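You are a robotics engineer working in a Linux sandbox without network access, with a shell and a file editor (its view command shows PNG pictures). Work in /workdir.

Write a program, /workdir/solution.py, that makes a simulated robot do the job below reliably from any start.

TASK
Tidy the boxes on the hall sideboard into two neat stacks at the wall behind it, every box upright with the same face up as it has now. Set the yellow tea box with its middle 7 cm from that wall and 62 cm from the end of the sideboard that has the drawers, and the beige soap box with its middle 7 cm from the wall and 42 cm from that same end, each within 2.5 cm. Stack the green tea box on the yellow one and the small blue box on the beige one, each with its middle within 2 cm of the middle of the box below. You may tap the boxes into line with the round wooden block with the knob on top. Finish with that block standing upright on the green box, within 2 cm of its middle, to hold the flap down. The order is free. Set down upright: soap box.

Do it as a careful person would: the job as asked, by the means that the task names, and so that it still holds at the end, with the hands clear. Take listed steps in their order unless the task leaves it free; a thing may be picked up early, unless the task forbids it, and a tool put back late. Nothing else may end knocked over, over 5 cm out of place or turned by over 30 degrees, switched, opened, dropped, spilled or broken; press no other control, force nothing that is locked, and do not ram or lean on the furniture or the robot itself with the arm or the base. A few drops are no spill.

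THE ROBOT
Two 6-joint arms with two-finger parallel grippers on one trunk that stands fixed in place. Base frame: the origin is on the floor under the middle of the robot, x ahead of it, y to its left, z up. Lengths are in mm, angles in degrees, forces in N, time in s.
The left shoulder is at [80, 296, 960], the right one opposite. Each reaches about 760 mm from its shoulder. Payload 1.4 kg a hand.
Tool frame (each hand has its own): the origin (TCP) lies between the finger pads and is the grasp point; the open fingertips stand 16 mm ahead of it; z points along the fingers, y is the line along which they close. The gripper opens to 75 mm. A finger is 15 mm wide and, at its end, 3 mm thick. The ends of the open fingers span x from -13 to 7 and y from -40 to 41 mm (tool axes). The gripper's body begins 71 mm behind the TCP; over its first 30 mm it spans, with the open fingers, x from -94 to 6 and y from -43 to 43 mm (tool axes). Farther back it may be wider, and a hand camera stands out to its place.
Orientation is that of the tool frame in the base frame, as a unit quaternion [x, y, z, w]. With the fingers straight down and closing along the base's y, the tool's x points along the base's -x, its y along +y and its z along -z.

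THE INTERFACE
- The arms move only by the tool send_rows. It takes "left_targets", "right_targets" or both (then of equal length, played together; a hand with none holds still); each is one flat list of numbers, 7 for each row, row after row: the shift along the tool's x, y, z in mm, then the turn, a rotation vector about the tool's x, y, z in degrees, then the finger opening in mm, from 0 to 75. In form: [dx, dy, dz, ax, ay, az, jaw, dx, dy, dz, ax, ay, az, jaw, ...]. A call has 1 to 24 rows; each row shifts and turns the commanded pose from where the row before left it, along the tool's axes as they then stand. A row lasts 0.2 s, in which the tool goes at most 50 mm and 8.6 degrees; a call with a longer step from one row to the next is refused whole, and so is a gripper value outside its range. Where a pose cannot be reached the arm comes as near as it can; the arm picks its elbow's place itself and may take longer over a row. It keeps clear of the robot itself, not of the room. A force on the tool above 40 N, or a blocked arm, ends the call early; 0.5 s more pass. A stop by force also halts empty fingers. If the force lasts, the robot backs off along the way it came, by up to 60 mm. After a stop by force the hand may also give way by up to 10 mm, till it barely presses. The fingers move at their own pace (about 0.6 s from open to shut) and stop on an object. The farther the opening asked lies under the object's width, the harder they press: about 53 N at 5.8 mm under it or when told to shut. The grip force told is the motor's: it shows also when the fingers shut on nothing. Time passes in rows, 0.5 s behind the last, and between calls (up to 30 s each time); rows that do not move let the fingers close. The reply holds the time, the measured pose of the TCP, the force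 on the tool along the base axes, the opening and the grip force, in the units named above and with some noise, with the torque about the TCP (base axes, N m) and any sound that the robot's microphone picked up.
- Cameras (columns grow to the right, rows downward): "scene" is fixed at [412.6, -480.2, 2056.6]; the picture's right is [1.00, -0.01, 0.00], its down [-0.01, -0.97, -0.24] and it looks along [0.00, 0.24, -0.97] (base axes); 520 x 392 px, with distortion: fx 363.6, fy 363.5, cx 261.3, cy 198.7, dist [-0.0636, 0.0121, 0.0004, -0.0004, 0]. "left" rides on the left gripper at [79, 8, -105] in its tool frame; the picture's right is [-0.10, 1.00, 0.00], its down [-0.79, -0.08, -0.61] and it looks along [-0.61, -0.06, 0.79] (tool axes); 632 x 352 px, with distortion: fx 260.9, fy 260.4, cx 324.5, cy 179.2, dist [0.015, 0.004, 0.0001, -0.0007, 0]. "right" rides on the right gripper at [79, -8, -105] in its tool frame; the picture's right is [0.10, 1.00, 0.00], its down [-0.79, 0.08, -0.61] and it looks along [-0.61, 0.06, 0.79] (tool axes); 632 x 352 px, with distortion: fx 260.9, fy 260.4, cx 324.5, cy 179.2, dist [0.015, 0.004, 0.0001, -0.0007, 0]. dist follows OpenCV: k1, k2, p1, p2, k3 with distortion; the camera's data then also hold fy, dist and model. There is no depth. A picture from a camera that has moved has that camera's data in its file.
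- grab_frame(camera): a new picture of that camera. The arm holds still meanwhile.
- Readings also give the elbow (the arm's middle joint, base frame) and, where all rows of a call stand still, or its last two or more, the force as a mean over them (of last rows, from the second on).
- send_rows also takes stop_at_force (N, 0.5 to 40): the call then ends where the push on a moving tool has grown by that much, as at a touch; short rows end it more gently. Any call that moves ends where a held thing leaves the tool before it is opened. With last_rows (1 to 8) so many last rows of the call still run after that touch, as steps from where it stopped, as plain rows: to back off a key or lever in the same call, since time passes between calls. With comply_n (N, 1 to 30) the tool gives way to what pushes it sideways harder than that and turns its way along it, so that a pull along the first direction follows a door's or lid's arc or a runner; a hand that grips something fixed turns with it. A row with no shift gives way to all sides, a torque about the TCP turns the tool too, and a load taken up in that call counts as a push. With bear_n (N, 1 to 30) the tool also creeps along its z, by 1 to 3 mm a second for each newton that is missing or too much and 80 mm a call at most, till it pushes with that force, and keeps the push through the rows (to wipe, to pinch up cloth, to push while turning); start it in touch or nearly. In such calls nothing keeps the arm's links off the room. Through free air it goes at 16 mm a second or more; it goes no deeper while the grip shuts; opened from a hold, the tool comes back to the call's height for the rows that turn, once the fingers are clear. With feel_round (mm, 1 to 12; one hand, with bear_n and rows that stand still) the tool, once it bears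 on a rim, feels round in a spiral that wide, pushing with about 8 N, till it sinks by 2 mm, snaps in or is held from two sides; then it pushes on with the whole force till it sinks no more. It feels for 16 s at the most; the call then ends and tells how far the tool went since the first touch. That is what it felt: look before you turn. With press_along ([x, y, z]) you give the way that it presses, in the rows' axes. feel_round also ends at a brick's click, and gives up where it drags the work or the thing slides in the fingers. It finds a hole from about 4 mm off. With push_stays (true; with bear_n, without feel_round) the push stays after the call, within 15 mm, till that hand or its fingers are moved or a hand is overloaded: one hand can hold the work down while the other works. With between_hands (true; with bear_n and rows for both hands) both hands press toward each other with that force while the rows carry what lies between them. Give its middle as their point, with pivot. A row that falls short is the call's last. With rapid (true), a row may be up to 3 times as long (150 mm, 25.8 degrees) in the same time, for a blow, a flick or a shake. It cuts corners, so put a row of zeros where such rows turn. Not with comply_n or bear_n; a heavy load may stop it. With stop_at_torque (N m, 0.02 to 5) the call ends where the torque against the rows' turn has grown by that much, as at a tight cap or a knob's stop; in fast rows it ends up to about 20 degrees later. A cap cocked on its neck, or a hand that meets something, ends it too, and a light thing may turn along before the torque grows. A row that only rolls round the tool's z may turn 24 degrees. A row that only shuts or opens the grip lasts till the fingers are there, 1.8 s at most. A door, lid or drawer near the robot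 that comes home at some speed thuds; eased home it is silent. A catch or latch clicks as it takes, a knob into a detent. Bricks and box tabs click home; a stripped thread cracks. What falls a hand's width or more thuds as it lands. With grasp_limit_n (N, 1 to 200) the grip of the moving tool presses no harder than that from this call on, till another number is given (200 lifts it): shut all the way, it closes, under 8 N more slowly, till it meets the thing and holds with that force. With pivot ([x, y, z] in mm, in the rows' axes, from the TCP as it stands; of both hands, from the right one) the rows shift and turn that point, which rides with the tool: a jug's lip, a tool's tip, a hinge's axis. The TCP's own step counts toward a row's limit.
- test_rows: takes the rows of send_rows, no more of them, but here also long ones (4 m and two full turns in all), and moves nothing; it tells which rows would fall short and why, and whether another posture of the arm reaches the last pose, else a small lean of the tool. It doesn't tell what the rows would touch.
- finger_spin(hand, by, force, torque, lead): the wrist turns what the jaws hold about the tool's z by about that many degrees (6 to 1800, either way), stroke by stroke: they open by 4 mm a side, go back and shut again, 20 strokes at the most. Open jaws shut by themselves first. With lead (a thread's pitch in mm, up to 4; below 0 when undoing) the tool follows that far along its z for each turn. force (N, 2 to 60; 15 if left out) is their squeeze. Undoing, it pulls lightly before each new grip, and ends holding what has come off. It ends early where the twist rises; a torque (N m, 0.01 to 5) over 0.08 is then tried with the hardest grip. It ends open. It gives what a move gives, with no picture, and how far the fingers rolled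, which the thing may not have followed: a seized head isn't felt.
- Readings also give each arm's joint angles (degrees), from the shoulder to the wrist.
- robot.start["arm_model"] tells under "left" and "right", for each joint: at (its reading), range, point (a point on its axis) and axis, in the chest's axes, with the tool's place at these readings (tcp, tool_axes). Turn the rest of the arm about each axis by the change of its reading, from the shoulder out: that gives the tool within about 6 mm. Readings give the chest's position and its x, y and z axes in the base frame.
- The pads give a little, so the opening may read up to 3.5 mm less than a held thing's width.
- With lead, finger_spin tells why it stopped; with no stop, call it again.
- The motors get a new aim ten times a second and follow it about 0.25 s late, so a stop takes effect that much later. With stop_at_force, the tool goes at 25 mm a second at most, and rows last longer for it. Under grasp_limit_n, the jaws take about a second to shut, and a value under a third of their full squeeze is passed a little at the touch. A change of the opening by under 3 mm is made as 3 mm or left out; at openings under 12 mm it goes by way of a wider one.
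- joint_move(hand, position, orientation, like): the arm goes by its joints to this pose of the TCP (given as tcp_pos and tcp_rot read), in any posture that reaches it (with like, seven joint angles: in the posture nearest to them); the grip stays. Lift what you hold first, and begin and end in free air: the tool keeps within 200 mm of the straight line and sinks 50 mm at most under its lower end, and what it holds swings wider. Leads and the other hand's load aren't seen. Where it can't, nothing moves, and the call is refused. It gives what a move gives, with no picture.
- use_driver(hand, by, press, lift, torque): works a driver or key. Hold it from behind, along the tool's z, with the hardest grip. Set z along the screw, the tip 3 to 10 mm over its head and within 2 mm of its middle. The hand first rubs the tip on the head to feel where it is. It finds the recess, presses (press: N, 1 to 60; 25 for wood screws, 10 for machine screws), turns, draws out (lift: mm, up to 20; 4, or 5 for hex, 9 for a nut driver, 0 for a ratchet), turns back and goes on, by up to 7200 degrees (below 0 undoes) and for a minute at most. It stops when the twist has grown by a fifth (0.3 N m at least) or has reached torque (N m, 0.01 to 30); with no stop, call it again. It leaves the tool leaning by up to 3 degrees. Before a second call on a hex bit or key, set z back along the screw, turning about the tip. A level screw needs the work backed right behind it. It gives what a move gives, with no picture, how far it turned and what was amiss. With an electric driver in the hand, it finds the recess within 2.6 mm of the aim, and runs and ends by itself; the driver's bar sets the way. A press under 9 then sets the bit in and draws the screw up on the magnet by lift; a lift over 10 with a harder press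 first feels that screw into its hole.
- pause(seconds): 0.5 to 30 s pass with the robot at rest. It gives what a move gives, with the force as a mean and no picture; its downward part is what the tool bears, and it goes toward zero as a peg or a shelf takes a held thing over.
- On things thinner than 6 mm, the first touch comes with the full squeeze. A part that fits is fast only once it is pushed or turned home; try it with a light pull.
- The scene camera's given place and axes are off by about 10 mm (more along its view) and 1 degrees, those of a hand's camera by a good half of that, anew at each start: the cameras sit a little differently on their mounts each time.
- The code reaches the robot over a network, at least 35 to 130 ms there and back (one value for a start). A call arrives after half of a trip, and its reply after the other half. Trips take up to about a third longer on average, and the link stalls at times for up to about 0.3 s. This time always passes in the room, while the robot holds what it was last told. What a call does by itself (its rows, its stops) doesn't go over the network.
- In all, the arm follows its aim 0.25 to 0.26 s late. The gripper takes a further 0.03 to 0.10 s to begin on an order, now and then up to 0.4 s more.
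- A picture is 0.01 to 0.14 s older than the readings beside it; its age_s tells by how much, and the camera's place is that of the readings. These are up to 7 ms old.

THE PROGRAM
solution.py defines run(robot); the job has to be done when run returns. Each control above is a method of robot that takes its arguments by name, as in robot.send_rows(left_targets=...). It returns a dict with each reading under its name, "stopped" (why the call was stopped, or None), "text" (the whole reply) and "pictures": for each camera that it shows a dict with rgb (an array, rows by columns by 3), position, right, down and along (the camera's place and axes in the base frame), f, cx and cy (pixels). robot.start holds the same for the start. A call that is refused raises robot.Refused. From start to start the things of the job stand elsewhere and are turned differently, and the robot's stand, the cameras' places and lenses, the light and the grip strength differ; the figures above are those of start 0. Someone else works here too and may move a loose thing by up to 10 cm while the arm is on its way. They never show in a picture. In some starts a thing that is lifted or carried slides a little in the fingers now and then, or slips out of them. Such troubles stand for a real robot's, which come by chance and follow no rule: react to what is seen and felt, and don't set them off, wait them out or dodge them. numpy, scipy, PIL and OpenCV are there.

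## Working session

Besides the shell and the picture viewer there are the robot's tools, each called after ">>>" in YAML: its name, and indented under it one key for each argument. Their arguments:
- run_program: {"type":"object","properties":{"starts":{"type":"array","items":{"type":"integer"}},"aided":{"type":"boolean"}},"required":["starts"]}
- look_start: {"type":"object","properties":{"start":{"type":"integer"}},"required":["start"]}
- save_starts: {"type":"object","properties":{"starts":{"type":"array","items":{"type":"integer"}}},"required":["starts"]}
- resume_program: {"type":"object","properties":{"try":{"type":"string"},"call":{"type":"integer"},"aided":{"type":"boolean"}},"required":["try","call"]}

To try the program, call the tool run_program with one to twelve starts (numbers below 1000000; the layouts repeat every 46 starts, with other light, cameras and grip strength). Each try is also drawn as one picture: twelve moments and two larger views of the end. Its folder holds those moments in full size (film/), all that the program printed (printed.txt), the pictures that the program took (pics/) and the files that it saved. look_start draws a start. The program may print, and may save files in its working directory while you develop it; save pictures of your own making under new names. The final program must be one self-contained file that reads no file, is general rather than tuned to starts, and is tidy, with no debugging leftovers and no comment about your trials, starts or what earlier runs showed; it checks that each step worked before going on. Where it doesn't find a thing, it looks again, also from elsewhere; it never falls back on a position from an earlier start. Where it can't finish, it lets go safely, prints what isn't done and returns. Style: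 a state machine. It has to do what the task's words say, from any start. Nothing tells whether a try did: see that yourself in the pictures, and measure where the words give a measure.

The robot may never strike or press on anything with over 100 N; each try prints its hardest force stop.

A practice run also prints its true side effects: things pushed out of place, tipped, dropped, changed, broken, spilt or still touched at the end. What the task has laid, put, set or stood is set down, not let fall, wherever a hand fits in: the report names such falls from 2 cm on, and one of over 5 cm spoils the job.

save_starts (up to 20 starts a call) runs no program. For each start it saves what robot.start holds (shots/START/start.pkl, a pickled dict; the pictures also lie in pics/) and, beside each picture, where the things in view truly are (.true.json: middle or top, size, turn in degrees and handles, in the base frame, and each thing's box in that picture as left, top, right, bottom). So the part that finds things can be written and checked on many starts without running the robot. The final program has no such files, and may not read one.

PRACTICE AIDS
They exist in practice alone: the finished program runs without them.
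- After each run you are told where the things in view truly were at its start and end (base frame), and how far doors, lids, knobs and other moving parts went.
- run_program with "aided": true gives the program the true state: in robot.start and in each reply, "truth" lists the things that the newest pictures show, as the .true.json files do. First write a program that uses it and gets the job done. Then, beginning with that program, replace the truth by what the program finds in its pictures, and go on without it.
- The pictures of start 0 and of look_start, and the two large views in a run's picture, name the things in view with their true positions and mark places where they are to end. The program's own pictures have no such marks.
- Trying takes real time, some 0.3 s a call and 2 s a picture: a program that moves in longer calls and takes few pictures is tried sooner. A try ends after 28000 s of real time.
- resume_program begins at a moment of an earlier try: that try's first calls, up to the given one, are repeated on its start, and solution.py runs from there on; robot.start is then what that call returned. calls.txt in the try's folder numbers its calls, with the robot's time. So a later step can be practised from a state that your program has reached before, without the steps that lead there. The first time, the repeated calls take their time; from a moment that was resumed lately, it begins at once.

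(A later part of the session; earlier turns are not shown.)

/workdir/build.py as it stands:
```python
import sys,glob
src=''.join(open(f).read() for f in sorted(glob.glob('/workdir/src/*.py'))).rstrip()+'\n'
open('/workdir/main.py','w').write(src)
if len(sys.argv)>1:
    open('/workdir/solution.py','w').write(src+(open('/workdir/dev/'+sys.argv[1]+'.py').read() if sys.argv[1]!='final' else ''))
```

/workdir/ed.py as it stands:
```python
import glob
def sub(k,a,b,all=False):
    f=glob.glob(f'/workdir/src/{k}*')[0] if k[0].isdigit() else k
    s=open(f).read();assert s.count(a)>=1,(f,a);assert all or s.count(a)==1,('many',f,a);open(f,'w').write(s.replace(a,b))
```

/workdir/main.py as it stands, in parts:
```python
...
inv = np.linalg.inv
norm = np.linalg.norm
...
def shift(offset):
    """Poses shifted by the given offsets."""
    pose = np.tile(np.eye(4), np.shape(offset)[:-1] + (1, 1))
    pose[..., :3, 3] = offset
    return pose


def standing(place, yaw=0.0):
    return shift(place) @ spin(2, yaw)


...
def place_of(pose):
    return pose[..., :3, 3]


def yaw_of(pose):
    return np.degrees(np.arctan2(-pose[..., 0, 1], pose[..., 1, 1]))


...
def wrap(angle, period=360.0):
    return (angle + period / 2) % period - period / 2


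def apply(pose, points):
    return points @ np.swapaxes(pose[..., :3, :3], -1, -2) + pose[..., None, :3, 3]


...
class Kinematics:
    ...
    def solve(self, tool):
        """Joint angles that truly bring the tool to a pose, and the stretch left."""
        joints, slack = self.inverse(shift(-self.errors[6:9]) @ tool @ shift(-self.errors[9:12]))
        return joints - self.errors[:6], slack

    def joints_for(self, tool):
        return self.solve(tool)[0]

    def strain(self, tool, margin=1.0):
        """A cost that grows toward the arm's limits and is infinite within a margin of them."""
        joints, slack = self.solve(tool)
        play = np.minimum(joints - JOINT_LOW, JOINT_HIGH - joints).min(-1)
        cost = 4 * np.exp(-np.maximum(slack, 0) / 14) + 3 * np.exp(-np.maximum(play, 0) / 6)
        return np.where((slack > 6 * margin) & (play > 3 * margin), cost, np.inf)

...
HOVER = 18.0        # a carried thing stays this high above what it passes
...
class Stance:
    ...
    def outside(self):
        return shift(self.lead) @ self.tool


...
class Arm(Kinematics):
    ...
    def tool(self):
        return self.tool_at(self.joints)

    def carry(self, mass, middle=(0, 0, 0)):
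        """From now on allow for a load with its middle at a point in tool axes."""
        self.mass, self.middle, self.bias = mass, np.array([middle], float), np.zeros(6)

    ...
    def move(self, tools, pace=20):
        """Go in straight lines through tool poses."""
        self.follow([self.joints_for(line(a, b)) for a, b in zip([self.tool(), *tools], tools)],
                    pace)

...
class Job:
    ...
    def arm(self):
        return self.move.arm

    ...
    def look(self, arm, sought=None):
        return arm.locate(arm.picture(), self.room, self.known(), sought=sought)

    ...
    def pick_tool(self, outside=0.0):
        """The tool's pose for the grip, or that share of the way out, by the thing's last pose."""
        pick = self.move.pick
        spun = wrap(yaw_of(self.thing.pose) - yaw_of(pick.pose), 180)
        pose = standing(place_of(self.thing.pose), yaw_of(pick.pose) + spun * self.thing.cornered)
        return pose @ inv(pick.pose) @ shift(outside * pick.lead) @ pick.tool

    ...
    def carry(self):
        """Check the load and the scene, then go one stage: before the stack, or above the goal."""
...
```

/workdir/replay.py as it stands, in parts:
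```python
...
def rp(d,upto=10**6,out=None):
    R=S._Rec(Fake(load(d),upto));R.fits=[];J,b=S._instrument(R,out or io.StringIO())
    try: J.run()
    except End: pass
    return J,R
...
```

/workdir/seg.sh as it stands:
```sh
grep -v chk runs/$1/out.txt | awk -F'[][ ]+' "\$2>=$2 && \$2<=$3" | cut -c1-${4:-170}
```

```bash
cd /workdir && python - <<'E'
from ed import sub
sub('80','''        """The tool's pose for the grip, or that share of the way out, by the thing's last pose."""
        pick = self.move.pick
        spun = wrap(yaw_of(self.thing.pose) - yaw_of(pick.pose), 180)
        pose = standing(place_of(self.thing.pose), yaw_of(pick.pose) + spun * self.thing.cornered)
        return pose @ inv(pick.pose) @ shift(outside * pick.lead) @ pick.tool
''','''        """The tool's pose for the grip, or that share of the way out, by the thing's last pose.

        The hand follows a turn of the thing only as far as it is within the arm's reach.
        """
        pick, thing = self.move.pick, self.thing
        spun = wrap(yaw_of(thing.pose) - yaw_of(pick.pose), 180) * thing.cornered
        for share in (1, 0.7, 0.4, 0):
            moved = standing(place_of(thing.pose), yaw_of(pick.pose) + share * spun) @ inv(pick.pose)
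            if self.arm.reaches(moved @ np.array([pick.tool, pick.outside()]), 0.5):
                break
        return moved @ shift(outside * pick.lead) @ pick.tool
''')
sub('80','''            if self.look(arm, thing).get(thing, 0) < 0.4:
                break
''','''            seen = self.look(arm, thing).get(thing, 0) > (0.4 if self.wary else 0.2)
            if not (seen and arm.reaches(self.pick_tool(mouth), 0.1)):
                break
''')
sub('30','''    def balls(self''','''    def reaches(self, tools, margin):
        return np.isfinite(self.strain(tools, margin)).all()

    def balls(self''')
sub('40','''            if any(np.isfinite(arm.strain(tools)).any() for arm in self.arms):''','''            if any(arm.reaches(tool, 1) for arm in self.arms for tool in tools):''')
sub('40','''if not np.isfinite(arm.strain(np.r_[leave[2:], arrive], 0.3)).all():''','''if not arm.reaches(np.r_[leave[2:], arrive], 0.3):''')
sub('40','''(np.isinf(arm.strain(tools[:-1], 0.5)).any()
''','''(not arm.reaches(tools[:-1], 0.5)
''')
sub('40','''            if any(arm.reaches(tool, 1) for arm in self.arms for tool in tools):''','''            if any(np.isfinite(arm.strain(tools)).any() for arm in self.arms):''')
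sub('80','''        for share in (1, 0.7, 0.4, 0):
            moved = standing(place_of(thing.pose), yaw_of(pick.pose) + share * spun) @ inv(pick.pose)
''','''        for yaw in yaw_of(pick.pose) + spun * np.array([1, 0.7, 0.4, 0]):
            moved = standing(place_of(thing.pose), yaw) @ inv(pick.pose)
''')
E
python build.py wrap; awk 'length>100{print FILENAME": "FNR}' main.py; cat > g.py <<'E'
from replay import *
J,R=rp('021_start131',27);a=J.arm;print(a.joints_for(J.pick_tool(1-12/norm(J.move.pick.lead))),a.solve(J.pick_tool())[0],yaw_of(J.pick_tool()))
E
OMP_NUM_THREADS=1 python g.py; ./seg.sh 018_start100 21 27; ./seg.sh 021_start139 66 76
```

```text
[  6.5  53.8  37.4  78.5  30.6 -83. ] [  7.8  50.9  51.2  65.5  30.8 -80.5] -92.36374139422678
[ 21  34.8] CALIBRATE -> SURVEY 
[ 22  34.8] SURVEY -> CHOOSE soap e[1.4 0.1 0. ] y0 tilt 0/0 | blue e[1.4 0.3 0. ] y2 tilt 0/0 | yell e[ 0.9 -1.2  0. ] y-0 tilt 0/0 | gree e[ 0.8 -1.3  0. ] y-1 tilt 0/0
[ 22  34.8] CHOOSE -> APPROACH blue:l p78 b10 h52 s-0 [474.7 248.4 890. ]>[368.3 319.1 890. ] z18 c7
[ 23  42.3]    go l 19 [485.1 332.9 999.1] err [12.9  0.1  4.4] F [-10.1, -1.9, -6.8] w 58.1 0.0
[ 25  44.3]    go l 5 [470.9 332.5 970.1] err [-1.2 -0.2 -1.8] F [-2.7, -0.4, -2.1] w 58.1 0.1
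[ 26  44.3] APPROACH -> ALIGN 
[ 27  44.3]    loc l sc0.83 n158 soap0.60 blue0.88 e[-0.4  0.2  0. ] y0 tilt 0/0
[ 66 117.9]    go l 5 [495.7 318.8 942.9] err [ 8.4 -1.4  9.1] F [5.1, -0.3, 0.1] w 41.9 26.1
[ 67 119.5]    go l 5 [495.4 319.2 942.5] err [ 7.9 -1.   8.4] F [2.6, -0.1, 0.3] w 41.9 26.4
[ 68 121.1]    go l 5 [495.1 319.5 942.5] err [ 7.3 -0.8  8.2] F [3.9, 0.2, -0.6] w 41.9 26.3
[ 68 121.1] CARRY -> CARRY False e[-4.9  0.6 17.2] y78 tilt 1/0 [488.3 320.3 890. ] grip[-0.7  0.1 26.7] p49
[ 69 121.1]    held sc0.79 n238 [ 7.6  0.5 25.7 -0.  -1.7 -0.1]
[ 70 121.1]    loc l sc0.91 n122 blue0.95 e[-1.9  1.4 -0.7] y-1 tilt 1/0
[ 70 121.1] CARRY -> SET_DOWN False e[-1.7  1.7 -0.4] y-1 tilt 1/0 [488.3 320.3 890. ] grip[ 6.8  0.6 52.3] p47
[ 71 125.1]    go l 5 [484.8 321.3 948.1] err [-10.2   0.2 -12.8] F [-5.4, -0.7, -6.1] w 41.9 26.4
[ 72 126.7]    go l 5 [492.3 321.  957. ] err [-2.4  0.  -3.2] F [3.8, 0.8, 0.1] w 41.9 26.8
[ 73 128.3]    go l 5 [490.9 320.8 944.7] err [-3.9 -0.2 -1.4] F [-2.5, -1.0, -4.1] w 41.9 26.5
[ 74 129.9]    go l 5 [495.3 319.9 942.7] err [ 0.  -1.   2.4] F [2.0, 1.1, 1.4] w 41.8 26.2
[ 74 129.9] SET_DOWN -> RELEASE 
[ 75 131.1]    go l 2 [495.2 320.3 942.7] err [ 0.  -0.6  2.4] F [0.9, 0.5, 2.1] w 74.8 0.1
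[ 76 133.5]    go l 9 [454.5 318.9 984. ] err [-0.1 -1.2 -2.9] F [-5.2, -1.2, -2.6] w 74.8 0.2
```

```bash
cd /workdir && python - <<'E'
from ed import sub
sub('80','''        if grip is not None:
            self.grip = grip
''','''        if grip is not None:
            slid = norm(place_of(grip) - place_of(self.grip)) > 8
            self.grip = grip
            if slid:
                self.bear_load()
''')
sub('80','''    def look_at_load(self):
''','''    def bear_load(self):
        thing = self.thing
        self.arm.carry(thing.mass, apply(inv(self.grip), thing.half[None] * Z)[0])

    def look_at_load(self):
''')
sub('80','''        arm, thing = self.arm, self.thing
        arm.carry(thing.mass, apply(inv(self.grip), thing.half[None] * Z)[0])
        arm.move([shift(HOVER * Z) @ arm.tool()], pace=8)
''','''        self.bear_load()
        self.arm.move([shift(HOVER * Z) @ self.arm.tool()], pace=8)
''')
E
python build.py wrap; cp solution.py sol_022.py; python -m pyflakes main.py 2>&1 | head; cat > g.py <<'E'
from replay import *
o=io.StringIO();J,R=rp('021_start140',75,o);print('\n'.join(l[:150] for l in o.getvalue().split('\n')[-12:]))
E
OMP_NUM_THREADS=1 python g.py
```

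```text
python3.13: No module named pyflakes
[ 66 103.4] GRASP -> LIFT 
[ 67 105.7]    go l 6 [400.3 178.2 948.4] err [ 1.3 -0.5  3.5] F [2.2, 0.7, -0.7] w 42.0 29.9
[ 67 105.7] LIFT -> CARRY 
[ 68 105.7]    held sc0.44 n161 [ 2.4  0.  21.4  1.   1.6  0.8]
[ 69 105.7]    loc l sc0.88 n127 blue0.80 gree0.78 e[-3.5  0.2  1.8] y-1 tilt 2/0
[ 69 105.7]    correct [ 1.6 -1.6  0. ]
[ 71 111.1]    go l 2 [419.  164.2 974.2] err [0.3 0.1 0.1] F [0.0, 0.2, 0.5] w 75.0 0.1
[ 72 114.0]    go l 12 [ 412.2  226.4 1055.7] err [ 0.6  0.5 -0.7] F [1.4, 1.0, 0.7] w 75.0 0.1
[ 72 114.0] RECOVER -> UNFOLD 
[ 73 118.5]    go l 19 [ 263.7  308.7 1087.8] err [-0.8  0.3 -0.6] F [0.4, -1.5, -3.9] w 75.0 0.1
[ 75 120.7]    go r 4 [ 272.5 -295.  1072.6] err [ 0.3 -0.4 -1.1] F [-0.6, -0.2, 1.4] w 58.1 0.0
```

>>> run_program:
  starts: [144,145,146,147,148,149,150,151,152,153,154,155]
  aided: true

```text
start 144: the program ran to its end; ended at 441 s after 260 calls; force stops 0; side effects: none; picture: runs/022_start144/film.png
truly, at the start (base frame, mm): camomile box middle [484.0, -178.0, 926.0], turned -180.0 degrees; hall sideboard top [530.0, 0.0, 890.0], turned -180.0 degrees; mint tea box middle [452.0, -69.0, 926.0], turned -180.0 degrees; laundry soap bar middle [530.0, 181.0, 920.0], turned -90.0 degrees; dye box middle [468.0, 267.0, 940.0], turned -90.0 degrees; grater pusher middle [544.0, 80.0, 941.0], turned 148.0 degrees; hall bulb drawer middle [465.0, 300.0, 731.0], slid to 0.0 (shut 0.0, open 210.0); moth paper box middle [423.0, -259.0, 560.0], turned -92.0 degrees; moth paper box middle [482.0, -254.0, 560.0], turned -91.0 degrees; hall linen drawer middle [465.0, 300.0, 498.0], slid to 0.0 (shut 0.0, open 210.0); hall cupboard left door middle [356.0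, -102.0, 482.0], turned to 0.0 degrees (shut 0.0, open 105.0); hall cupboard right door middle [356.0, -402.0, 482.0], turned to 0.0 degrees (shut 0.0, open 105.0)
truly, at the end (base frame, mm): camomile box middle [677.0, -57.0, 926.0], turned -179.0 degrees; hall sideboard top [530.0, 0.0, 890.0], turned -180.0 degrees; mint tea box middle [676.0, -57.0, 998.0], turned -180.0 degrees; laundry soap bar middle [679.0, 141.0, 920.0], turned 0.0 degrees; dye box middle [682.0, 138.0, 1000.0], turned 0.0 degrees; grater pusher middle [676.0, -57.0, 1085.0], turned 100.0 degrees
truly, parts that move: hall bulb drawer slides from 0 (shut) to 210 (open) mm: 0 at the start, 0 to 0 on the way, 0 at the end; hall linen drawer slides from 0 (shut) to 210 (open) mm: 0 at the start, 0 to 0 on the way, 0 at the end; hall cupboard left door turns from 0 (shut) to 105 (open) degrees: 0 at the start, 0 to 0 on the way, 0 at the end; hall cupboard right door turns from 0 (shut) to 105 (open) degrees: 0 at the start, 0 to 0 on the way, 0 at the end; hall light switch turns from -8 (shut) to 8 (open) degrees: 8 at the start, 8 to 8 on the way, 8 at the end
blue* SLID@37[-1.3  7.2 -2.9] soap blue gree* yell gree bloc* SLID@203[ 4.2 17.3 -0.9] bloc t=441.3

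start 145: the program ran to its end; ended at 451 s after 258 calls; force stops 0; side effects: none; picture: runs/022_start145/film.png
truly, at the start (base frame, mm): camomile box middle [482.0, -200.0, 926.0], turned -180.0 degrees; mint tea box middle [475.0, 25.0, 926.0], turned -180.0 degrees; laundry soap bar middle [527.0, 185.0, 920.0], turned -90.0 degrees; dye box middle [480.0, 256.0, 940.0], turned -90.0 degrees; grater pusher middle [365.0, -63.0, 941.0], turned -176.0 degrees; hall bulb drawer middle [465.0, 300.0, 731.0], slid to 0.0 (shut 0.0, open 210.0); moth paper box middle [423.0, -259.0, 560.0], turned -92.0 degrees; moth paper box middle [482.0, -254.0, 560.0], turned -91.0 degrees; hall linen drawer middle [465.0, 300.0, 498.0], slid to 0.0 (shut 0.0, open 210.0); hall cupboard left door middle [356.0, -102.0, 482.0], turned to 0.0 degrees (shut 0.0, open 105.0); hall cupboard right door middle [356.0, -402.0, 482.0], turned to 0.0 degrees (shut 0.0, open 105.0)
truly, at the end (base frame, mm): camomile box middle [674.0, -60.0, 926.0], turned -180.0 degrees; hall sideboard top [530.0, 0.0, 890.0], turned -180.0 degrees; mint tea box middle [670.0, -59.0, 998.0], turned -179.0 degrees; laundry soap bar middle [675.0, 137.0, 920.0], turned 0.0 degrees; dye box middle [675.0, 136.0, 1000.0], turned 0.0 degrees; grater pusher middle [669.0, -63.0, 1085.0], turned 144.0 degrees; hall bulb drawer middle [465.0, 300.0, 731.0], slid to 0.0 (shut 0.0, open 210.0)
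truly, parts that move: hall bulb drawer slides from 0 (shut) to 210 (open) mm: 0 at the start, 0 to 0 on the way, 0 at the end; hall linen drawer slides from 0 (shut) to 210 (open) mm: 0 at the start, 0 to 0 on the way, 0 at the end; hall cupboard left door turns from 0 (shut) to 105 (open) degrees: 0 at the start, 0 to 0 on the way, 0 at the end; hall cupboard right door turns from 0 (shut) to 105 (open) degrees: 0 at the start, 0 to 0 on the way, 0 at the end
blue* soap* soap blue yell bloc* gree bloc t=450.5

start 146: the program ran to its end; ended at 491 s after 282 calls; force stops 0; side effects: none; picture: runs/022_start146/film.png
truly, at the start (base frame, mm): camomile box middle [470.0, -208.0, 926.0], turned -180.0 degrees; hall sideboard top [530.0, 0.0, 890.0], turned -180.0 degrees; mint tea box middle [488.0, -84.0, 926.0], turned -180.0 degrees; laundry soap bar middle [567.0, 215.0, 920.0], turned -90.0 degrees; dye box middle [488.0, 249.0, 940.0], turned -90.0 degrees; grater pusher middle [439.0, 10.0, 941.0], turned 46.0 degrees; hall bulb drawer middle [465.0, 300.0, 731.0], slid to 0.0 (shut 0.0, open 210.0); moth paper box middle [423.0, -259.0, 560.0], turned -92.0 degrees; moth paper box middle [482.0, -254.0, 560.0], turned -91.0 degrees; hall linen drawer middle [465.0, 300.0, 498.0], slid to 0.0 (shut 0.0, open 210.0); hall cupboard left door middle [356.0, -102.0, 482.0], turned to 0.0 degrees (shut 0.0, open 105.0); hall cupboard right door middle [356.0, -402.0, 482.0], turned to 0.0 degrees (shut 0.0, open 105.0)
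truly, at the end (base frame, mm): camomile box middle [677.0, -58.0, 926.0], turned -179.0 degrees; hall sideboard top [530.0, 0.0, 890.0], turned -180.0 degrees; mint tea box middle [679.0, -59.0, 998.0], turned 180.0 degrees; laundry soap bar middle [672.0, 142.0, 920.0], turned 0.0 degrees; dye box middle [671.0, 142.0, 1000.0], turned 0.0 degrees; grater pusher middle [677.0, -55.0, 1085.0], turned 35.0 degrees
truly, parts that move: hall bulb drawer slides from 0 (shut) to 210 (open) mm: 0 at the start, 0 to 0 on the way, 0 at the end; hall linen drawer slides from 0 (shut) to 210 (open) mm: 0 at the start, 0 to 0 on the way, 0 at the end; hall cupboard left door turns from 0 (shut) to 105 (open) degrees: 0 at the start, 0 to 0 on the way, 0 at the end; hall cupboard right door turns from 0 (shut) to 105 (open) degrees: 0 at the start, 0 to 0 on the way, 0 at the end
blue* soap* soap blue bloc* gree* yell gree bloc t=490.5

start 147: the program ran to its end; ended at 419 s after 254 calls; force stops 0; side effects: none; picture: runs/022_start147/film.png
truly, at the start (base frame, mm): camomile box middle [479.0, -204.0, 926.0], turned -180.0 degrees; hall sideboard top [530.0, 0.0, 890.0], turned -180.0 degrees; mint tea box middle [467.0, -63.0, 926.0], turned -180.0 degrees; laundry soap bar middle [473.0, 31.0, 920.0], turned -90.0 degrees; dye box middle [486.0, 235.0, 940.0], turned -90.0 degrees; grater pusher middle [551.0, 58.0, 941.0], turned 59.0 degrees; hall bulb drawer middle [465.0, 300.0, 731.0], slid to 0.0 (shut 0.0, open 210.0); moth paper box middle [423.0, -259.0, 560.0], turned -92.0 degrees; moth paper box middle [482.0, -254.0, 560.0], turned -91.0 degrees; hall linen drawer middle [465.0, 300.0, 498.0], slid to 0.0 (shut 0.0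, open 210.0); hall cupboard left door middle [356.0, -102.0, 482.0], turned to 0.0 degrees (shut 0.0, open 105.0); hall cupboard right door middle [356.0, -402.0, 482.0], turned to 0.0 degrees (shut 0.0, open 105.0)
truly, at the end (base frame, mm): camomile box middle [675.0, -60.0, 926.0], turned -178.0 degrees; hall sideboard top [530.0, 0.0, 890.0], turned -180.0 degrees; mint tea box middle [674.0, -60.0, 998.0], turned -178.0 degrees; laundry soap bar middle [673.0, 142.0, 920.0], turned 1.0 degrees; dye box middle [673.0, 141.0, 1000.0], turned 1.0 degrees; grater pusher middle [674.0, -60.0, 1085.0], turned 31.0 degrees; hall bulb drawer middle [465.0, 300.0, 731.0], slid to 0.0 (shut 0.0, open 210.0)
truly, parts that move: hall bulb drawer slides from 0 (shut) to 210 (open) mm: 0 at the start, 0 to 0 on the way, 0 at the end; hall linen drawer slides from 0 (shut) to 210 (open) mm: 0 at the start, 0 to 0 on the way, 0 at the end; hall cupboard left door turns from 0 (shut) to 105 (open) degrees: 0 at the start, 0 to 0 on the way, 0 at the end; hall cupboard right door turns from 0 (shut) to 105 (open) degrees: 0 at the start, 0 to 0 on the way, 0 at the end; hall light switch turns from -8 (shut) to 8 (open) degrees: 8 at the start, 8 to 8 on the way, 8 at the end
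blue* soap blue gree* yell gree bloc* bloc t=418.9

start 148: the program ran to its end; ended at 532 s after 312 calls; force stops 0; side effects: none; picture: runs/022_start148/film.png
truly, at the start (base frame, mm): camomile box middle [451.0, -263.0, 926.0], turned -180.0 degrees; hall sideboard top [530.0, -50.0, 890.0], turned -180.0 degrees; mint tea box middle [459.0, -130.0, 926.0], turned -180.0 degrees; laundry soap bar middle [391.0, 181.0, 920.0], turned -90.0 degrees; dye box middle [460.0, 208.0, 940.0], turned -90.0 degrees; grater pusher middle [401.0, -24.0, 941.0], turned -87.0 degrees; hall bulb drawer middle [465.0, 250.0, 731.0], slid to 0.0 (shut 0.0, open 210.0); hall cupboard right door middle [356.0, -452.0, 482.0], turned to 0.0 degrees (shut 0.0, open 105.0); hall linen drawer middle [465.0, 250.0, 498.0], slid to 0.0 (shut 0.0, open 210.0)
truly, at the end (base frame, mm): camomile box middle [677.0, -109.0, 926.0], turned -178.0 degrees; hall sideboard top [530.0, -50.0, 890.0], turned -180.0 degrees; mint tea box middle [678.0, -110.0, 998.0], turned -179.0 degrees; laundry soap bar middle [676.0, 90.0, 920.0], turned 0.0 degrees; dye box middle [675.0, 88.0, 1000.0], turned 0.0 degrees; grater pusher middle [677.0, -111.0, 1085.0], turned -64.0 degrees; hall bulb drawer middle [465.0, 250.0, 731.0], slid to 0.0 (shut 0.0, open 210.0)
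truly, parts that move: hall bulb drawer slides from 0 (shut) to 210 (open) mm: 0 at the start, 0 to 0 on the way, 0 at the end; hall cupboard right door turns from 0 (shut) to 105 (open) degrees: 0 at the start, 0 to 0 on the way, 0 at the end; hall linen drawer slides from 0 (shut) to 210 (open) mm: 0 at the start, 0 to 0 on the way, 0 at the end
blue* soap MOVED@50 (approach>WITHDRAW@50) soap* soap blue bloc* gree* yell gree bloc* bloc t=532.0

start 149: the program ran to its end; ended at 463 s after 276 calls; force stops 0; side effects: none; picture: runs/022_start149/film.png
truly, at the start (base frame, mm): camomile box middle [480.0, -201.0, 926.0], turned -180.0 degrees; hall sideboard top [530.0, 0.0, 890.0], turned -180.0 degrees; mint tea box middle [477.0, -90.0, 926.0], turned -180.0 degrees; laundry soap bar middle [584.0, 179.0, 920.0], turned -90.0 degrees; dye box middle [475.0, 264.0, 940.0], turned -90.0 degrees; grater pusher middle [548.0, 15.0, 941.0], turned 117.0 degrees; hall bulb drawer middle [465.0, 300.0, 731.0], slid to 0.0 (shut 0.0, open 210.0); moth paper box middle [423.0, -259.0, 560.0], turned -92.0 degrees; moth paper box middle [482.0, -254.0, 560.0], turned -91.0 degrees; hall linen drawer middle [465.0, 300.0, 498.0], slid to 0.0 (shut 0.0, open 210.0); hall cupboard left door middle [356.0, -102.0, 482.0], turned to 0.0 degrees (shut 0.0, open 105.0); hall cupboard right door middle [356.0, -402.0, 482.0], turned to 0.0 degrees (shut 0.0, open 105.0)
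truly, at the end (base frame, mm): camomile box middle [675.0, -57.0, 926.0], turned -178.0 degrees; hall sideboard top [530.0, 0.0, 890.0], turned -180.0 degrees; mint tea box middle [675.0, -57.0, 998.0], turned -177.0 degrees; laundry soap bar middle [676.0, 138.0, 920.0], turned 1.0 degrees; dye box middle [678.0, 133.0, 1000.0], turned 2.0 degrees; grater pusher middle [676.0, -58.0, 1085.0], turned 115.0 degrees; hall bulb drawer middle [465.0, 300.0, 731.0], slid to 0.0 (shut 0.0, open 210.0)
truly, parts that move: hall bulb drawer slides from 0 (shut) to 210 (open) mm: 0 at the start, 0 to 0 on the way, 0 at the end; hall linen drawer slides from 0 (shut) to 210 (open) mm: 0 at the start, 0 to 0 on the way, 0 at the end; hall cupboard left door turns from 0 (shut) to 105 (open) degrees: 0 at the start, 0 to 0 on the way, 0 at the end; hall cupboard right door turns from 0 (shut) to 105 (open) degrees: 0 at the start, 0 to 0 on the way, 0 at the end; hall light switch turns from -8 (shut) to 8 (open) degrees: 8 at the start, 8 to 8 on the way, 8 at the end
soap* soap blue* blue SLID@117[-0.8 12.6 -2.1] gree* yell gree bloc* bloc t=463.4

start 150: the program ran to its end; ended at 443 s after 269 calls; force stops 0; side effects: none; picture: runs/022_start150/film.png
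truly, at the start (base frame, mm): camomile box middle [475.0, -260.0, 926.0], turned -180.0 degrees; hall sideboard top [530.0, -100.0, 890.0], turned -180.0 degrees; mint tea box middle [482.0, -158.0, 926.0], turned -180.0 degrees; laundry soap bar middle [530.0, 164.0, 920.0], turned -90.0 degrees; dye box middle [462.0, 169.0, 940.0], turned -90.0 degrees; grater pusher middle [491.0, -30.0, 941.0], turned -144.0 degrees; hall bulb drawer middle [465.0, 200.0, 731.0], slid to 0.0 (shut 0.0, open 210.0); hall cupboard right door middle [356.0, -502.0, 482.0], turned to 0.0 degrees (shut 0.0, open 105.0); hall linen drawer middle [465.0, 200.0, 498.0], slid to 0.0 (shut 0.0, open 210.0)
truly, at the end (base frame, mm): camomile box middle [676.0, -158.0, 926.0], turned -178.0 degrees; hall sideboard top [530.0, -100.0, 890.0], turned -180.0 degrees; mint tea box middle [677.0, -159.0, 998.0], turned -179.0 degrees; laundry soap bar middle [677.0, 41.0, 920.0], turned 1.0 degrees; dye box middle [677.0, 40.0, 1000.0], turned 0.0 degrees; grater pusher middle [680.0, -161.0, 1085.0], turned -138.0 degrees
truly, parts that move: hall bulb drawer slides from 0 (shut) to 210 (open) mm: 0 at the start, 0 to 0 on the way, 0 at the end; hall cupboard right door turns from 0 (shut) to 105 (open) degrees: 0 at the start, 0 to 0 on the way, 0 at the end; hall linen drawer slides from 0 (shut) to 210 (open) mm: 0 at the start, 0 to 0 on the way, 0 at the end; hall cupboard left door turns from 0 (shut) to 105 (open) degrees: 0 at the start, 0 to 0 on the way, 0 at the end
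blue* soap* soap blue gree* yell bloc* gree bloc t=442.6

start 151: the program ran to its end; ended at 443 s after 259 calls; force stops 0; side effects: none; picture: runs/022_start151/film.png
truly, at the start (base frame, mm): camomile box middle [474.0, -259.0, 926.0], turned -178.0 degrees; hall sideboard top [530.0, -100.0, 890.0], turned -180.0 degrees; mint tea box middle [470.0, -180.0, 926.0], turned -180.0 degrees; laundry soap bar middle [439.0, 51.0, 920.0], turned -90.0 degrees; dye box middle [462.0, 168.0, 940.0], turned -90.0 degrees; grater pusher middle [405.0, -91.0, 941.0], turned 38.0 degrees; hall bulb drawer middle [465.0, 200.0, 731.0], slid to 0.0 (shut 0.0, open 210.0); hall cupboard right door middle [356.0, -502.0, 482.0], turned to 0.0 degrees (shut 0.0, open 105.0); hall linen drawer middle [465.0, 200.0, 498.0], slid to 0.0 (shut 0.0, open 210.0)
truly, at the end (base frame, mm): camomile box middle [679.0, -158.0, 926.0], turned -179.0 degrees; hall sideboard top [530.0, -100.0, 890.0], turned -180.0 degrees; mint tea box middle [681.0, -158.0, 998.0], turned -178.0 degrees; laundry soap bar middle [679.0, 43.0, 920.0], turned 0.0 degrees; dye box middle [680.0, 44.0, 1000.0], turned -1.0 degrees; grater pusher middle [683.0, -158.0, 1085.0], turned 49.0 degrees
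truly, parts that move: hall bulb drawer slides from 0 (shut) to 210 (open) mm: 0 at the start, 0 to 0 on the way, 0 at the end; hall cupboard right door turns from 0 (shut) to 105 (open) degrees: 0 at the start, 0 to 0 on the way, 0 at the end; hall linen drawer slides from 0 (shut) to 210 (open) mm: 0 at the start, 0 to 0 on the way, 0 at the end
blue* soap blue bloc* gree* yell gree bloc t=442.6

start 152: the program ran to its end; ended at 464 s after 284 calls; force stops 0; side effects: none; picture: runs/022_start152/film.png
truly, at the start (base frame, mm): camomile box middle [470.0, -173.0, 926.0], turned -180.0 degrees; hall sideboard top [530.0, 0.0, 890.0], turned -180.0 degrees; mint tea box middle [485.0, -96.0, 926.0], turned -180.0 degrees; laundry soap bar middle [561.0, 159.0, 920.0], turned -90.0 degrees; dye box middle [478.0, 262.0, 940.0], turned -90.0 degrees; grater pusher middle [531.0, 9.0, 941.0], turned 51.0 degrees; hall bulb drawer middle [465.0, 300.0, 731.0], slid to 0.0 (shut 0.0, open 210.0); moth paper box middle [423.0, -259.0, 560.0], turned -92.0 degrees; moth paper box middle [482.0, -254.0, 560.0], turned -91.0 degrees; hall linen drawer middle [465.0, 300.0, 498.0], slid to 0.0 (shut 0.0, open 210.0); hall cupboard left door middle [356.0, -102.0, 482.0], turned to 0.0 degrees (shut 0.0, open 105.0); hall cupboard right door middle [356.0, -402.0, 482.0], turned to 0.0 degrees (shut 0.0, open 105.0)
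truly, at the end (base frame, mm): camomile box middle [678.0, -59.0, 926.0], turned -178.0 degrees; hall sideboard top [530.0, 0.0, 890.0], turned -180.0 degrees; mint tea box middle [678.0, -60.0, 998.0], turned -178.0 degrees; laundry soap bar middle [677.0, 137.0, 920.0], turned 1.0 degrees; dye box middle [674.0, 134.0, 1000.0], turned 0.0 degrees; grater pusher middle [679.0, -60.0, 1085.0], turned 21.0 degrees
truly, parts that move: hall bulb drawer slides from 0 (shut) to 210 (open) mm: 0 at the start, 0 to 0 on the way, 0 at the end; hall linen drawer slides from 0 (shut) to 210 (open) mm: 0 at the start, 0 to 0 on the way, 0 at the end; hall cupboard left door turns from 0 (shut) to 105 (open) degrees: 0 at the start, 0 to 0 on the way, 0 at the end; hall cupboard right door turns from 0 (shut) to 105 (open) degrees: 0 at the start, 0 to 0 on the way, 0 at the end; hall light switch turns from -8 (shut) to 8 (open) degrees: 8 at the start, 8 to 8 on the way, 8 at the end
soap* soap blue* blue bloc* gree* yell gree bloc t=463.7

start 153: the program ran to its end; ended at 461 s after 261 calls; force stops 0; side effects: none; picture: runs/022_start153/film.png
truly, at the start (base frame, mm): camomile box middle [479.0, -156.0, 926.0], turned -180.0 degrees; hall sideboard top [530.0, 0.0, 890.0], turned -180.0 degrees; mint tea box middle [457.0, -67.0, 926.0], turned -180.0 degrees; laundry soap bar middle [556.0, 177.0, 920.0], turned -90.0 degrees; dye box middle [476.0, 279.0, 940.0], turned -90.0 degrees; grater pusher middle [356.0, 126.0, 941.0], turned -5.0 degrees; hall bulb drawer middle [465.0, 300.0, 731.0], slid to 0.0 (shut 0.0, open 210.0); moth paper box middle [423.0, -259.0, 560.0], turned -92.0 degrees; moth paper box middle [482.0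, -254.0, 560.0], turned -91.0 degrees; hall linen drawer middle [465.0, 300.0, 498.0], slid to 0.0 (shut 0.0, open 210.0); hall cupboard left door middle [356.0, -102.0, 482.0], turned to 0.0 degrees (shut 0.0, open 105.0); hall cupboard right door middle [356.0, -402.0, 482.0], turned to 0.0 degrees (shut 0.0, open 105.0)
truly, at the end (base frame, mm): camomile box middle [676.0, -60.0, 926.0], turned -178.0 degrees; hall sideboard top [530.0, 0.0, 890.0], turned -180.0 degrees; mint tea box middle [674.0, -60.0, 998.0], turned -178.0 degrees; laundry soap bar middle [681.0, 138.0, 920.0], turned 1.0 degrees; dye box middle [682.0, 137.0, 1000.0], turned 1.0 degrees; grater pusher middle [672.0, -61.0, 1085.0], turned -36.0 degrees
truly, parts that move: hall bulb drawer slides from 0 (shut) to 210 (open) mm: 0 at the start, 0 to 0 on the way, 0 at the end; hall linen drawer slides from 0 (shut) to 210 (open) mm: 0 at the start, 0 to 0 on the way, 0 at the end; hall cupboard left door turns from 0 (shut) to 105 (open) degrees: 0 at the start, 0 to 0 on the way, 0 at the end; hall cupboard right door turns from 0 (shut) to 105 (open) degrees: 0 at the start, 0 to 0 on the way, 0 at the end
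soap* soap blue* blue gree* yell gree bloc t=460.9

start 154: the program ran to its end; ended at 504 s after 303 calls; force stops 0; side effects: none; picture: runs/022_start154/film.png
truly, at the start (base frame, mm): camomile box middle [459.0, -216.0, 926.0], turned -180.0 degrees; hall sideboard top [530.0, 0.0, 890.0], turned -180.0 degrees; mint tea box middle [485.0, -78.0, 926.0], turned -180.0 degrees; laundry soap bar middle [567.0, 76.0, 920.0], turned -90.0 degrees; dye box middle [477.0, 262.0, 940.0], turned -90.0 degrees; grater pusher middle [430.0, -2.0, 941.0], turned 92.0 degrees; hall bulb drawer middle [465.0, 300.0, 731.0], slid to 0.0 (shut 0.0, open 210.0); moth paper box middle [423.0, -259.0, 560.0], turned -92.0 degrees; moth paper box middle [482.0, -254.0, 560.0], turned -91.0 degrees; hall linen drawer middle [465.0, 300.0, 498.0], slid to 0.0 (shut 0.0, open 210.0); hall cupboard left door middle [356.0, -102.0, 482.0], turned to 0.0 degrees (shut 0.0, open 105.0); hall cupboard right door middle [356.0, -402.0, 482.0], turned to 0.0 degrees (shut 0.0, open 105.0)
truly, at the end (base frame, mm): camomile box middle [677.0, -60.0, 926.0], turned -179.0 degrees; hall sideboard top [530.0, 0.0, 890.0], turned -180.0 degrees; mint tea box middle [679.0, -62.0, 998.0], turned 180.0 degrees; laundry soap bar middle [673.0, 139.0, 920.0], turned 0.0 degrees; dye box middle [673.0, 137.0, 1000.0], turned 0.0 degrees; grater pusher middle [679.0, -63.0, 1085.0], turned 73.0 degrees; hall bulb drawer middle [465.0, 300.0, 731.0], slid to 0.0 (shut 0.0, open 210.0)
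truly, parts that move: hall bulb drawer slides from 0 (shut) to 210 (open) mm: 0 at the start, 0 to 0 on the way, 0 at the end; hall linen drawer slides from 0 (shut) to 210 (open) mm: 0 at the start, 0 to 0 on the way, 0 at the end; hall cupboard left door turns from 0 (shut) to 105 (open) degrees: 0 at the start, 0 to 0 on the way, 0 at the end; hall cupboard right door turns from 0 (shut) to 105 (open) degrees: 0 at the start, 0 to 0 on the way, 0 at the end; hall light switch turns from -8 (shut) to 8 (open) degrees: 8 at the start, 8 to 8 on the way, 8 at the end
soap* soap blue* blue bloc* gree* yell gree bloc* bloc t=503.9

start 155: the program ran to its end; ended at 506 s after 283 calls; force stops 0; side effects: none; picture: runs/022_start155/film.png
truly, at the start (base frame, mm): camomile box middle [488.0, -273.0, 926.0], turned -180.0 degrees; hall sideboard top [530.0, -100.0, 890.0], turned -180.0 degrees; mint tea box middle [457.0, -182.0, 926.0], turned -180.0 degrees; laundry soap bar middle [541.0, 142.0, 920.0], turned -90.0 degrees; dye box middle [475.0, 144.0, 940.0], turned -90.0 degrees; grater pusher middle [412.0, -84.0, 941.0], turned 173.0 degrees; hall bulb drawer middle [465.0, 200.0, 731.0], slid to 0.0 (shut 0.0, open 210.0); moth paper box middle [423.0, -359.0, 560.0], turned -92.0 degrees; hall linen drawer middle [465.0, 200.0, 498.0], slid to 0.0 (shut 0.0, open 210.0); hall cupboard right door middle [356.0, -502.0, 482.0], turned to 0.0 degrees (shut 0.0, open 105.0); hall cupboard left door middle [356.0, -202.0, 482.0], turned to 0.0 degrees (shut 0.0, open 105.0)
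truly, at the end (base frame, mm): camomile box middle [678.0, -160.0, 926.0], turned -179.0 degrees; hall sideboard top [530.0, -100.0, 890.0], turned -180.0 degrees; mint tea box middle [678.0, -161.0, 998.0], turned 180.0 degrees; laundry soap bar middle [680.0, 41.0, 920.0], turned 0.0 degrees; dye box middle [687.0, 41.0, 1000.0], turned 0.0 degrees; grater pusher middle [680.0, -160.0, 1085.0], turned -167.0 degrees
truly, parts that move: hall bulb drawer slides from 0 (shut) to 210 (open) mm: 0 at the start, 0 to 0 on the way, 0 at the end; hall linen drawer slides from 0 (shut) to 210 (open) mm: 0 at the start, 0 to 0 on the way, 0 at the end; hall cupboard right door turns from 0 (shut) to 105 (open) degrees: 0 at the start, 0 to 0 on the way, 0 at the end; hall cupboard left door turns from 0 (shut) to 105 (open) degrees: 0 at the start, 0 to 0 on the way, 0 at the end
blue* soap* soap blue bloc* gree* yell gree bloc t=506.2
```

```bash
cd /workdir && ls && cat build.py && cat seg.sh && ls tries 2>/dev/null | tail -5
```

```text
b.py
bench.py
build.py
cam0.py
dev
ed.py
errs.py
ff.py
fr1.py
fr2.py
fr3.py
fr4.py
fr5.py
g.py
held_a.pkl
held_b.pkl
kin.py
kin0.py
lim.py
main.py
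mc.py
mem.py
mkheld.py
mkset.log
mkset.py
mos.py
moves.py
o1.txt
o2.txt
off.py
offs.py
pics
rec009.pkl
replay.py
runs
scr.py
seg.sh
sets
shots
sol_012.py
sol_013.py
sol_014.py
sol_015.py
sol_018.py
sol_019.py
sol_020.py
sol_021.py
sol_022.py
solution.py
src
src_v1
start0
stat.py
summ.py
t1.py
t2.py
t3.py
t4.py
t5.py
t6.py
t7.py
tblock.py
tfind.py
theld.py
tproof.py
trows.py
tscene.py
vchk.py
vheld.py
import sys,glob
src=''.join(open(f).read() for f in sorted(glob.glob('/workdir/src/*.py'))).rstrip()+'\n'
open('/workdir/main.py','w').write(src)
if len(sys.argv)>1:
    open('/workdir/solution.py','w').write(src+(open('/workdir/dev/'+sys.argv[1]+'.py').read() if sys.argv[1]!='final' else ''))
grep -v chk runs/$1/out.txt | awk -F'[][ ]+' "\$2>=$2 && \$2<=$3" | cut -c1-${4:-170}
```

```bash
cd /workdir && ./seg.sh 022_start151 0 10 220
```

```text
[  1   2.5]    go l 9 [ 296.2  245.1 1019.6] err [-1.8  0.6 -0.4] F [-3.1, 1.4, -1.0] w 74.9 0.0
[  2   6.0]    go l 14 [ 274.6  299.9 1073.7] err [-0.4 -0.1 -1.3] F [-0.2, 1.5, -1.6] w 74.9 0.1
[  4   9.2]    go r 9 [ 296.2 -573.5 1020.1] err [1.2 0.2 1.1] F [5.9, -4.6, 4.3] w 74.9 0.1
[  5  12.7]    go r 15 [ 274.8 -300.  1074.4] err [-0.2  0.  -0.6] F [-0.2, 0.7, -0.2] w 74.9 0.1
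[  6  13.5] UNFOLD -> SURVEY 
[  7  13.5] SURVEY -> CALIBRATE soap e[-1.7  4.1  0. ] y0 tilt 0/0 | blue e[-1.7  0.9  0. ] y1 tilt 0/0 | yell e[-1.5  0.9  0. ] y-1 tilt 0/0 | gree e[-0.7 -0.3  0. ] y1 tilt 0/0 | bloc e[-1.6  0.7  0. ] y-0 tilt 0/0
[  8  13.5]    fingers True [-2.4 -3.7  3.   0.1 -0.   0.5]
[  8  13.5]    loc l sc0.86 n279 soap0.83 blue0.89 gree0.88 bloc0.42 [ 0.5 -0.5 -0.2 -2.1 -0.2 -0.9 -8.8  7.5 -2.2  0.8  0.3 -0.7 -2.  -3.1  3.2  0.2 -0.2  0.7]
[  9  19.1]    go l 11 [ 326.7   82.3 1067.5] err [-1.   1.   2.5] F [-0.1, 0.5, 0.8] w 74.9 0.0
[ 10  19.1]    loc l sc0.79 n474 soap0.92 blue0.87 gree0.83 bloc0.49 [ 0.   0.7 -0.4 -2.  -1.1 -1.5 -5.3  9.8 -4.1 -1.2 -1.  -6.6 -0.  -3.9  4.3 -0.1 -1.2  0.7]
```

```bash
cd /workdir && ls runs/022_start151 runs/022_start151/film | head -60; ls shots | head -100 | tr '\n' ' '; ls runs | grep -E "start(13|59|105|151)$"
```

```text
runs/022_start151:
calls.txt
film
film.png
log.pkl
out.txt
pics
printed.txt
solution.py

runs/022_start151/film:
00_0s.png
01_43s.png
02_78s.png
03_135s.png
04_168s.png
05_221s.png
06_266s.png
07_299s.png
08_330s.png
09_380s.png
10_400s.png
11_443s.png
0 1 10 11 12 13 14 15 16 17 18 19 2 20 21 22 23 24 25 26 27 28 29 3 30 31 32 33 34 35 36 37 38 39 4 46 47 48 49 5 50 51 52 53 54 55 56 57 58 59 6 60 61 62 63 64 65 66 67 68 69 7 70 71 72 73 74 75 76 77 78 79 8 80 81 82 83 84 85 9 010_start13
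013_start13
019_start105
022_start151
```

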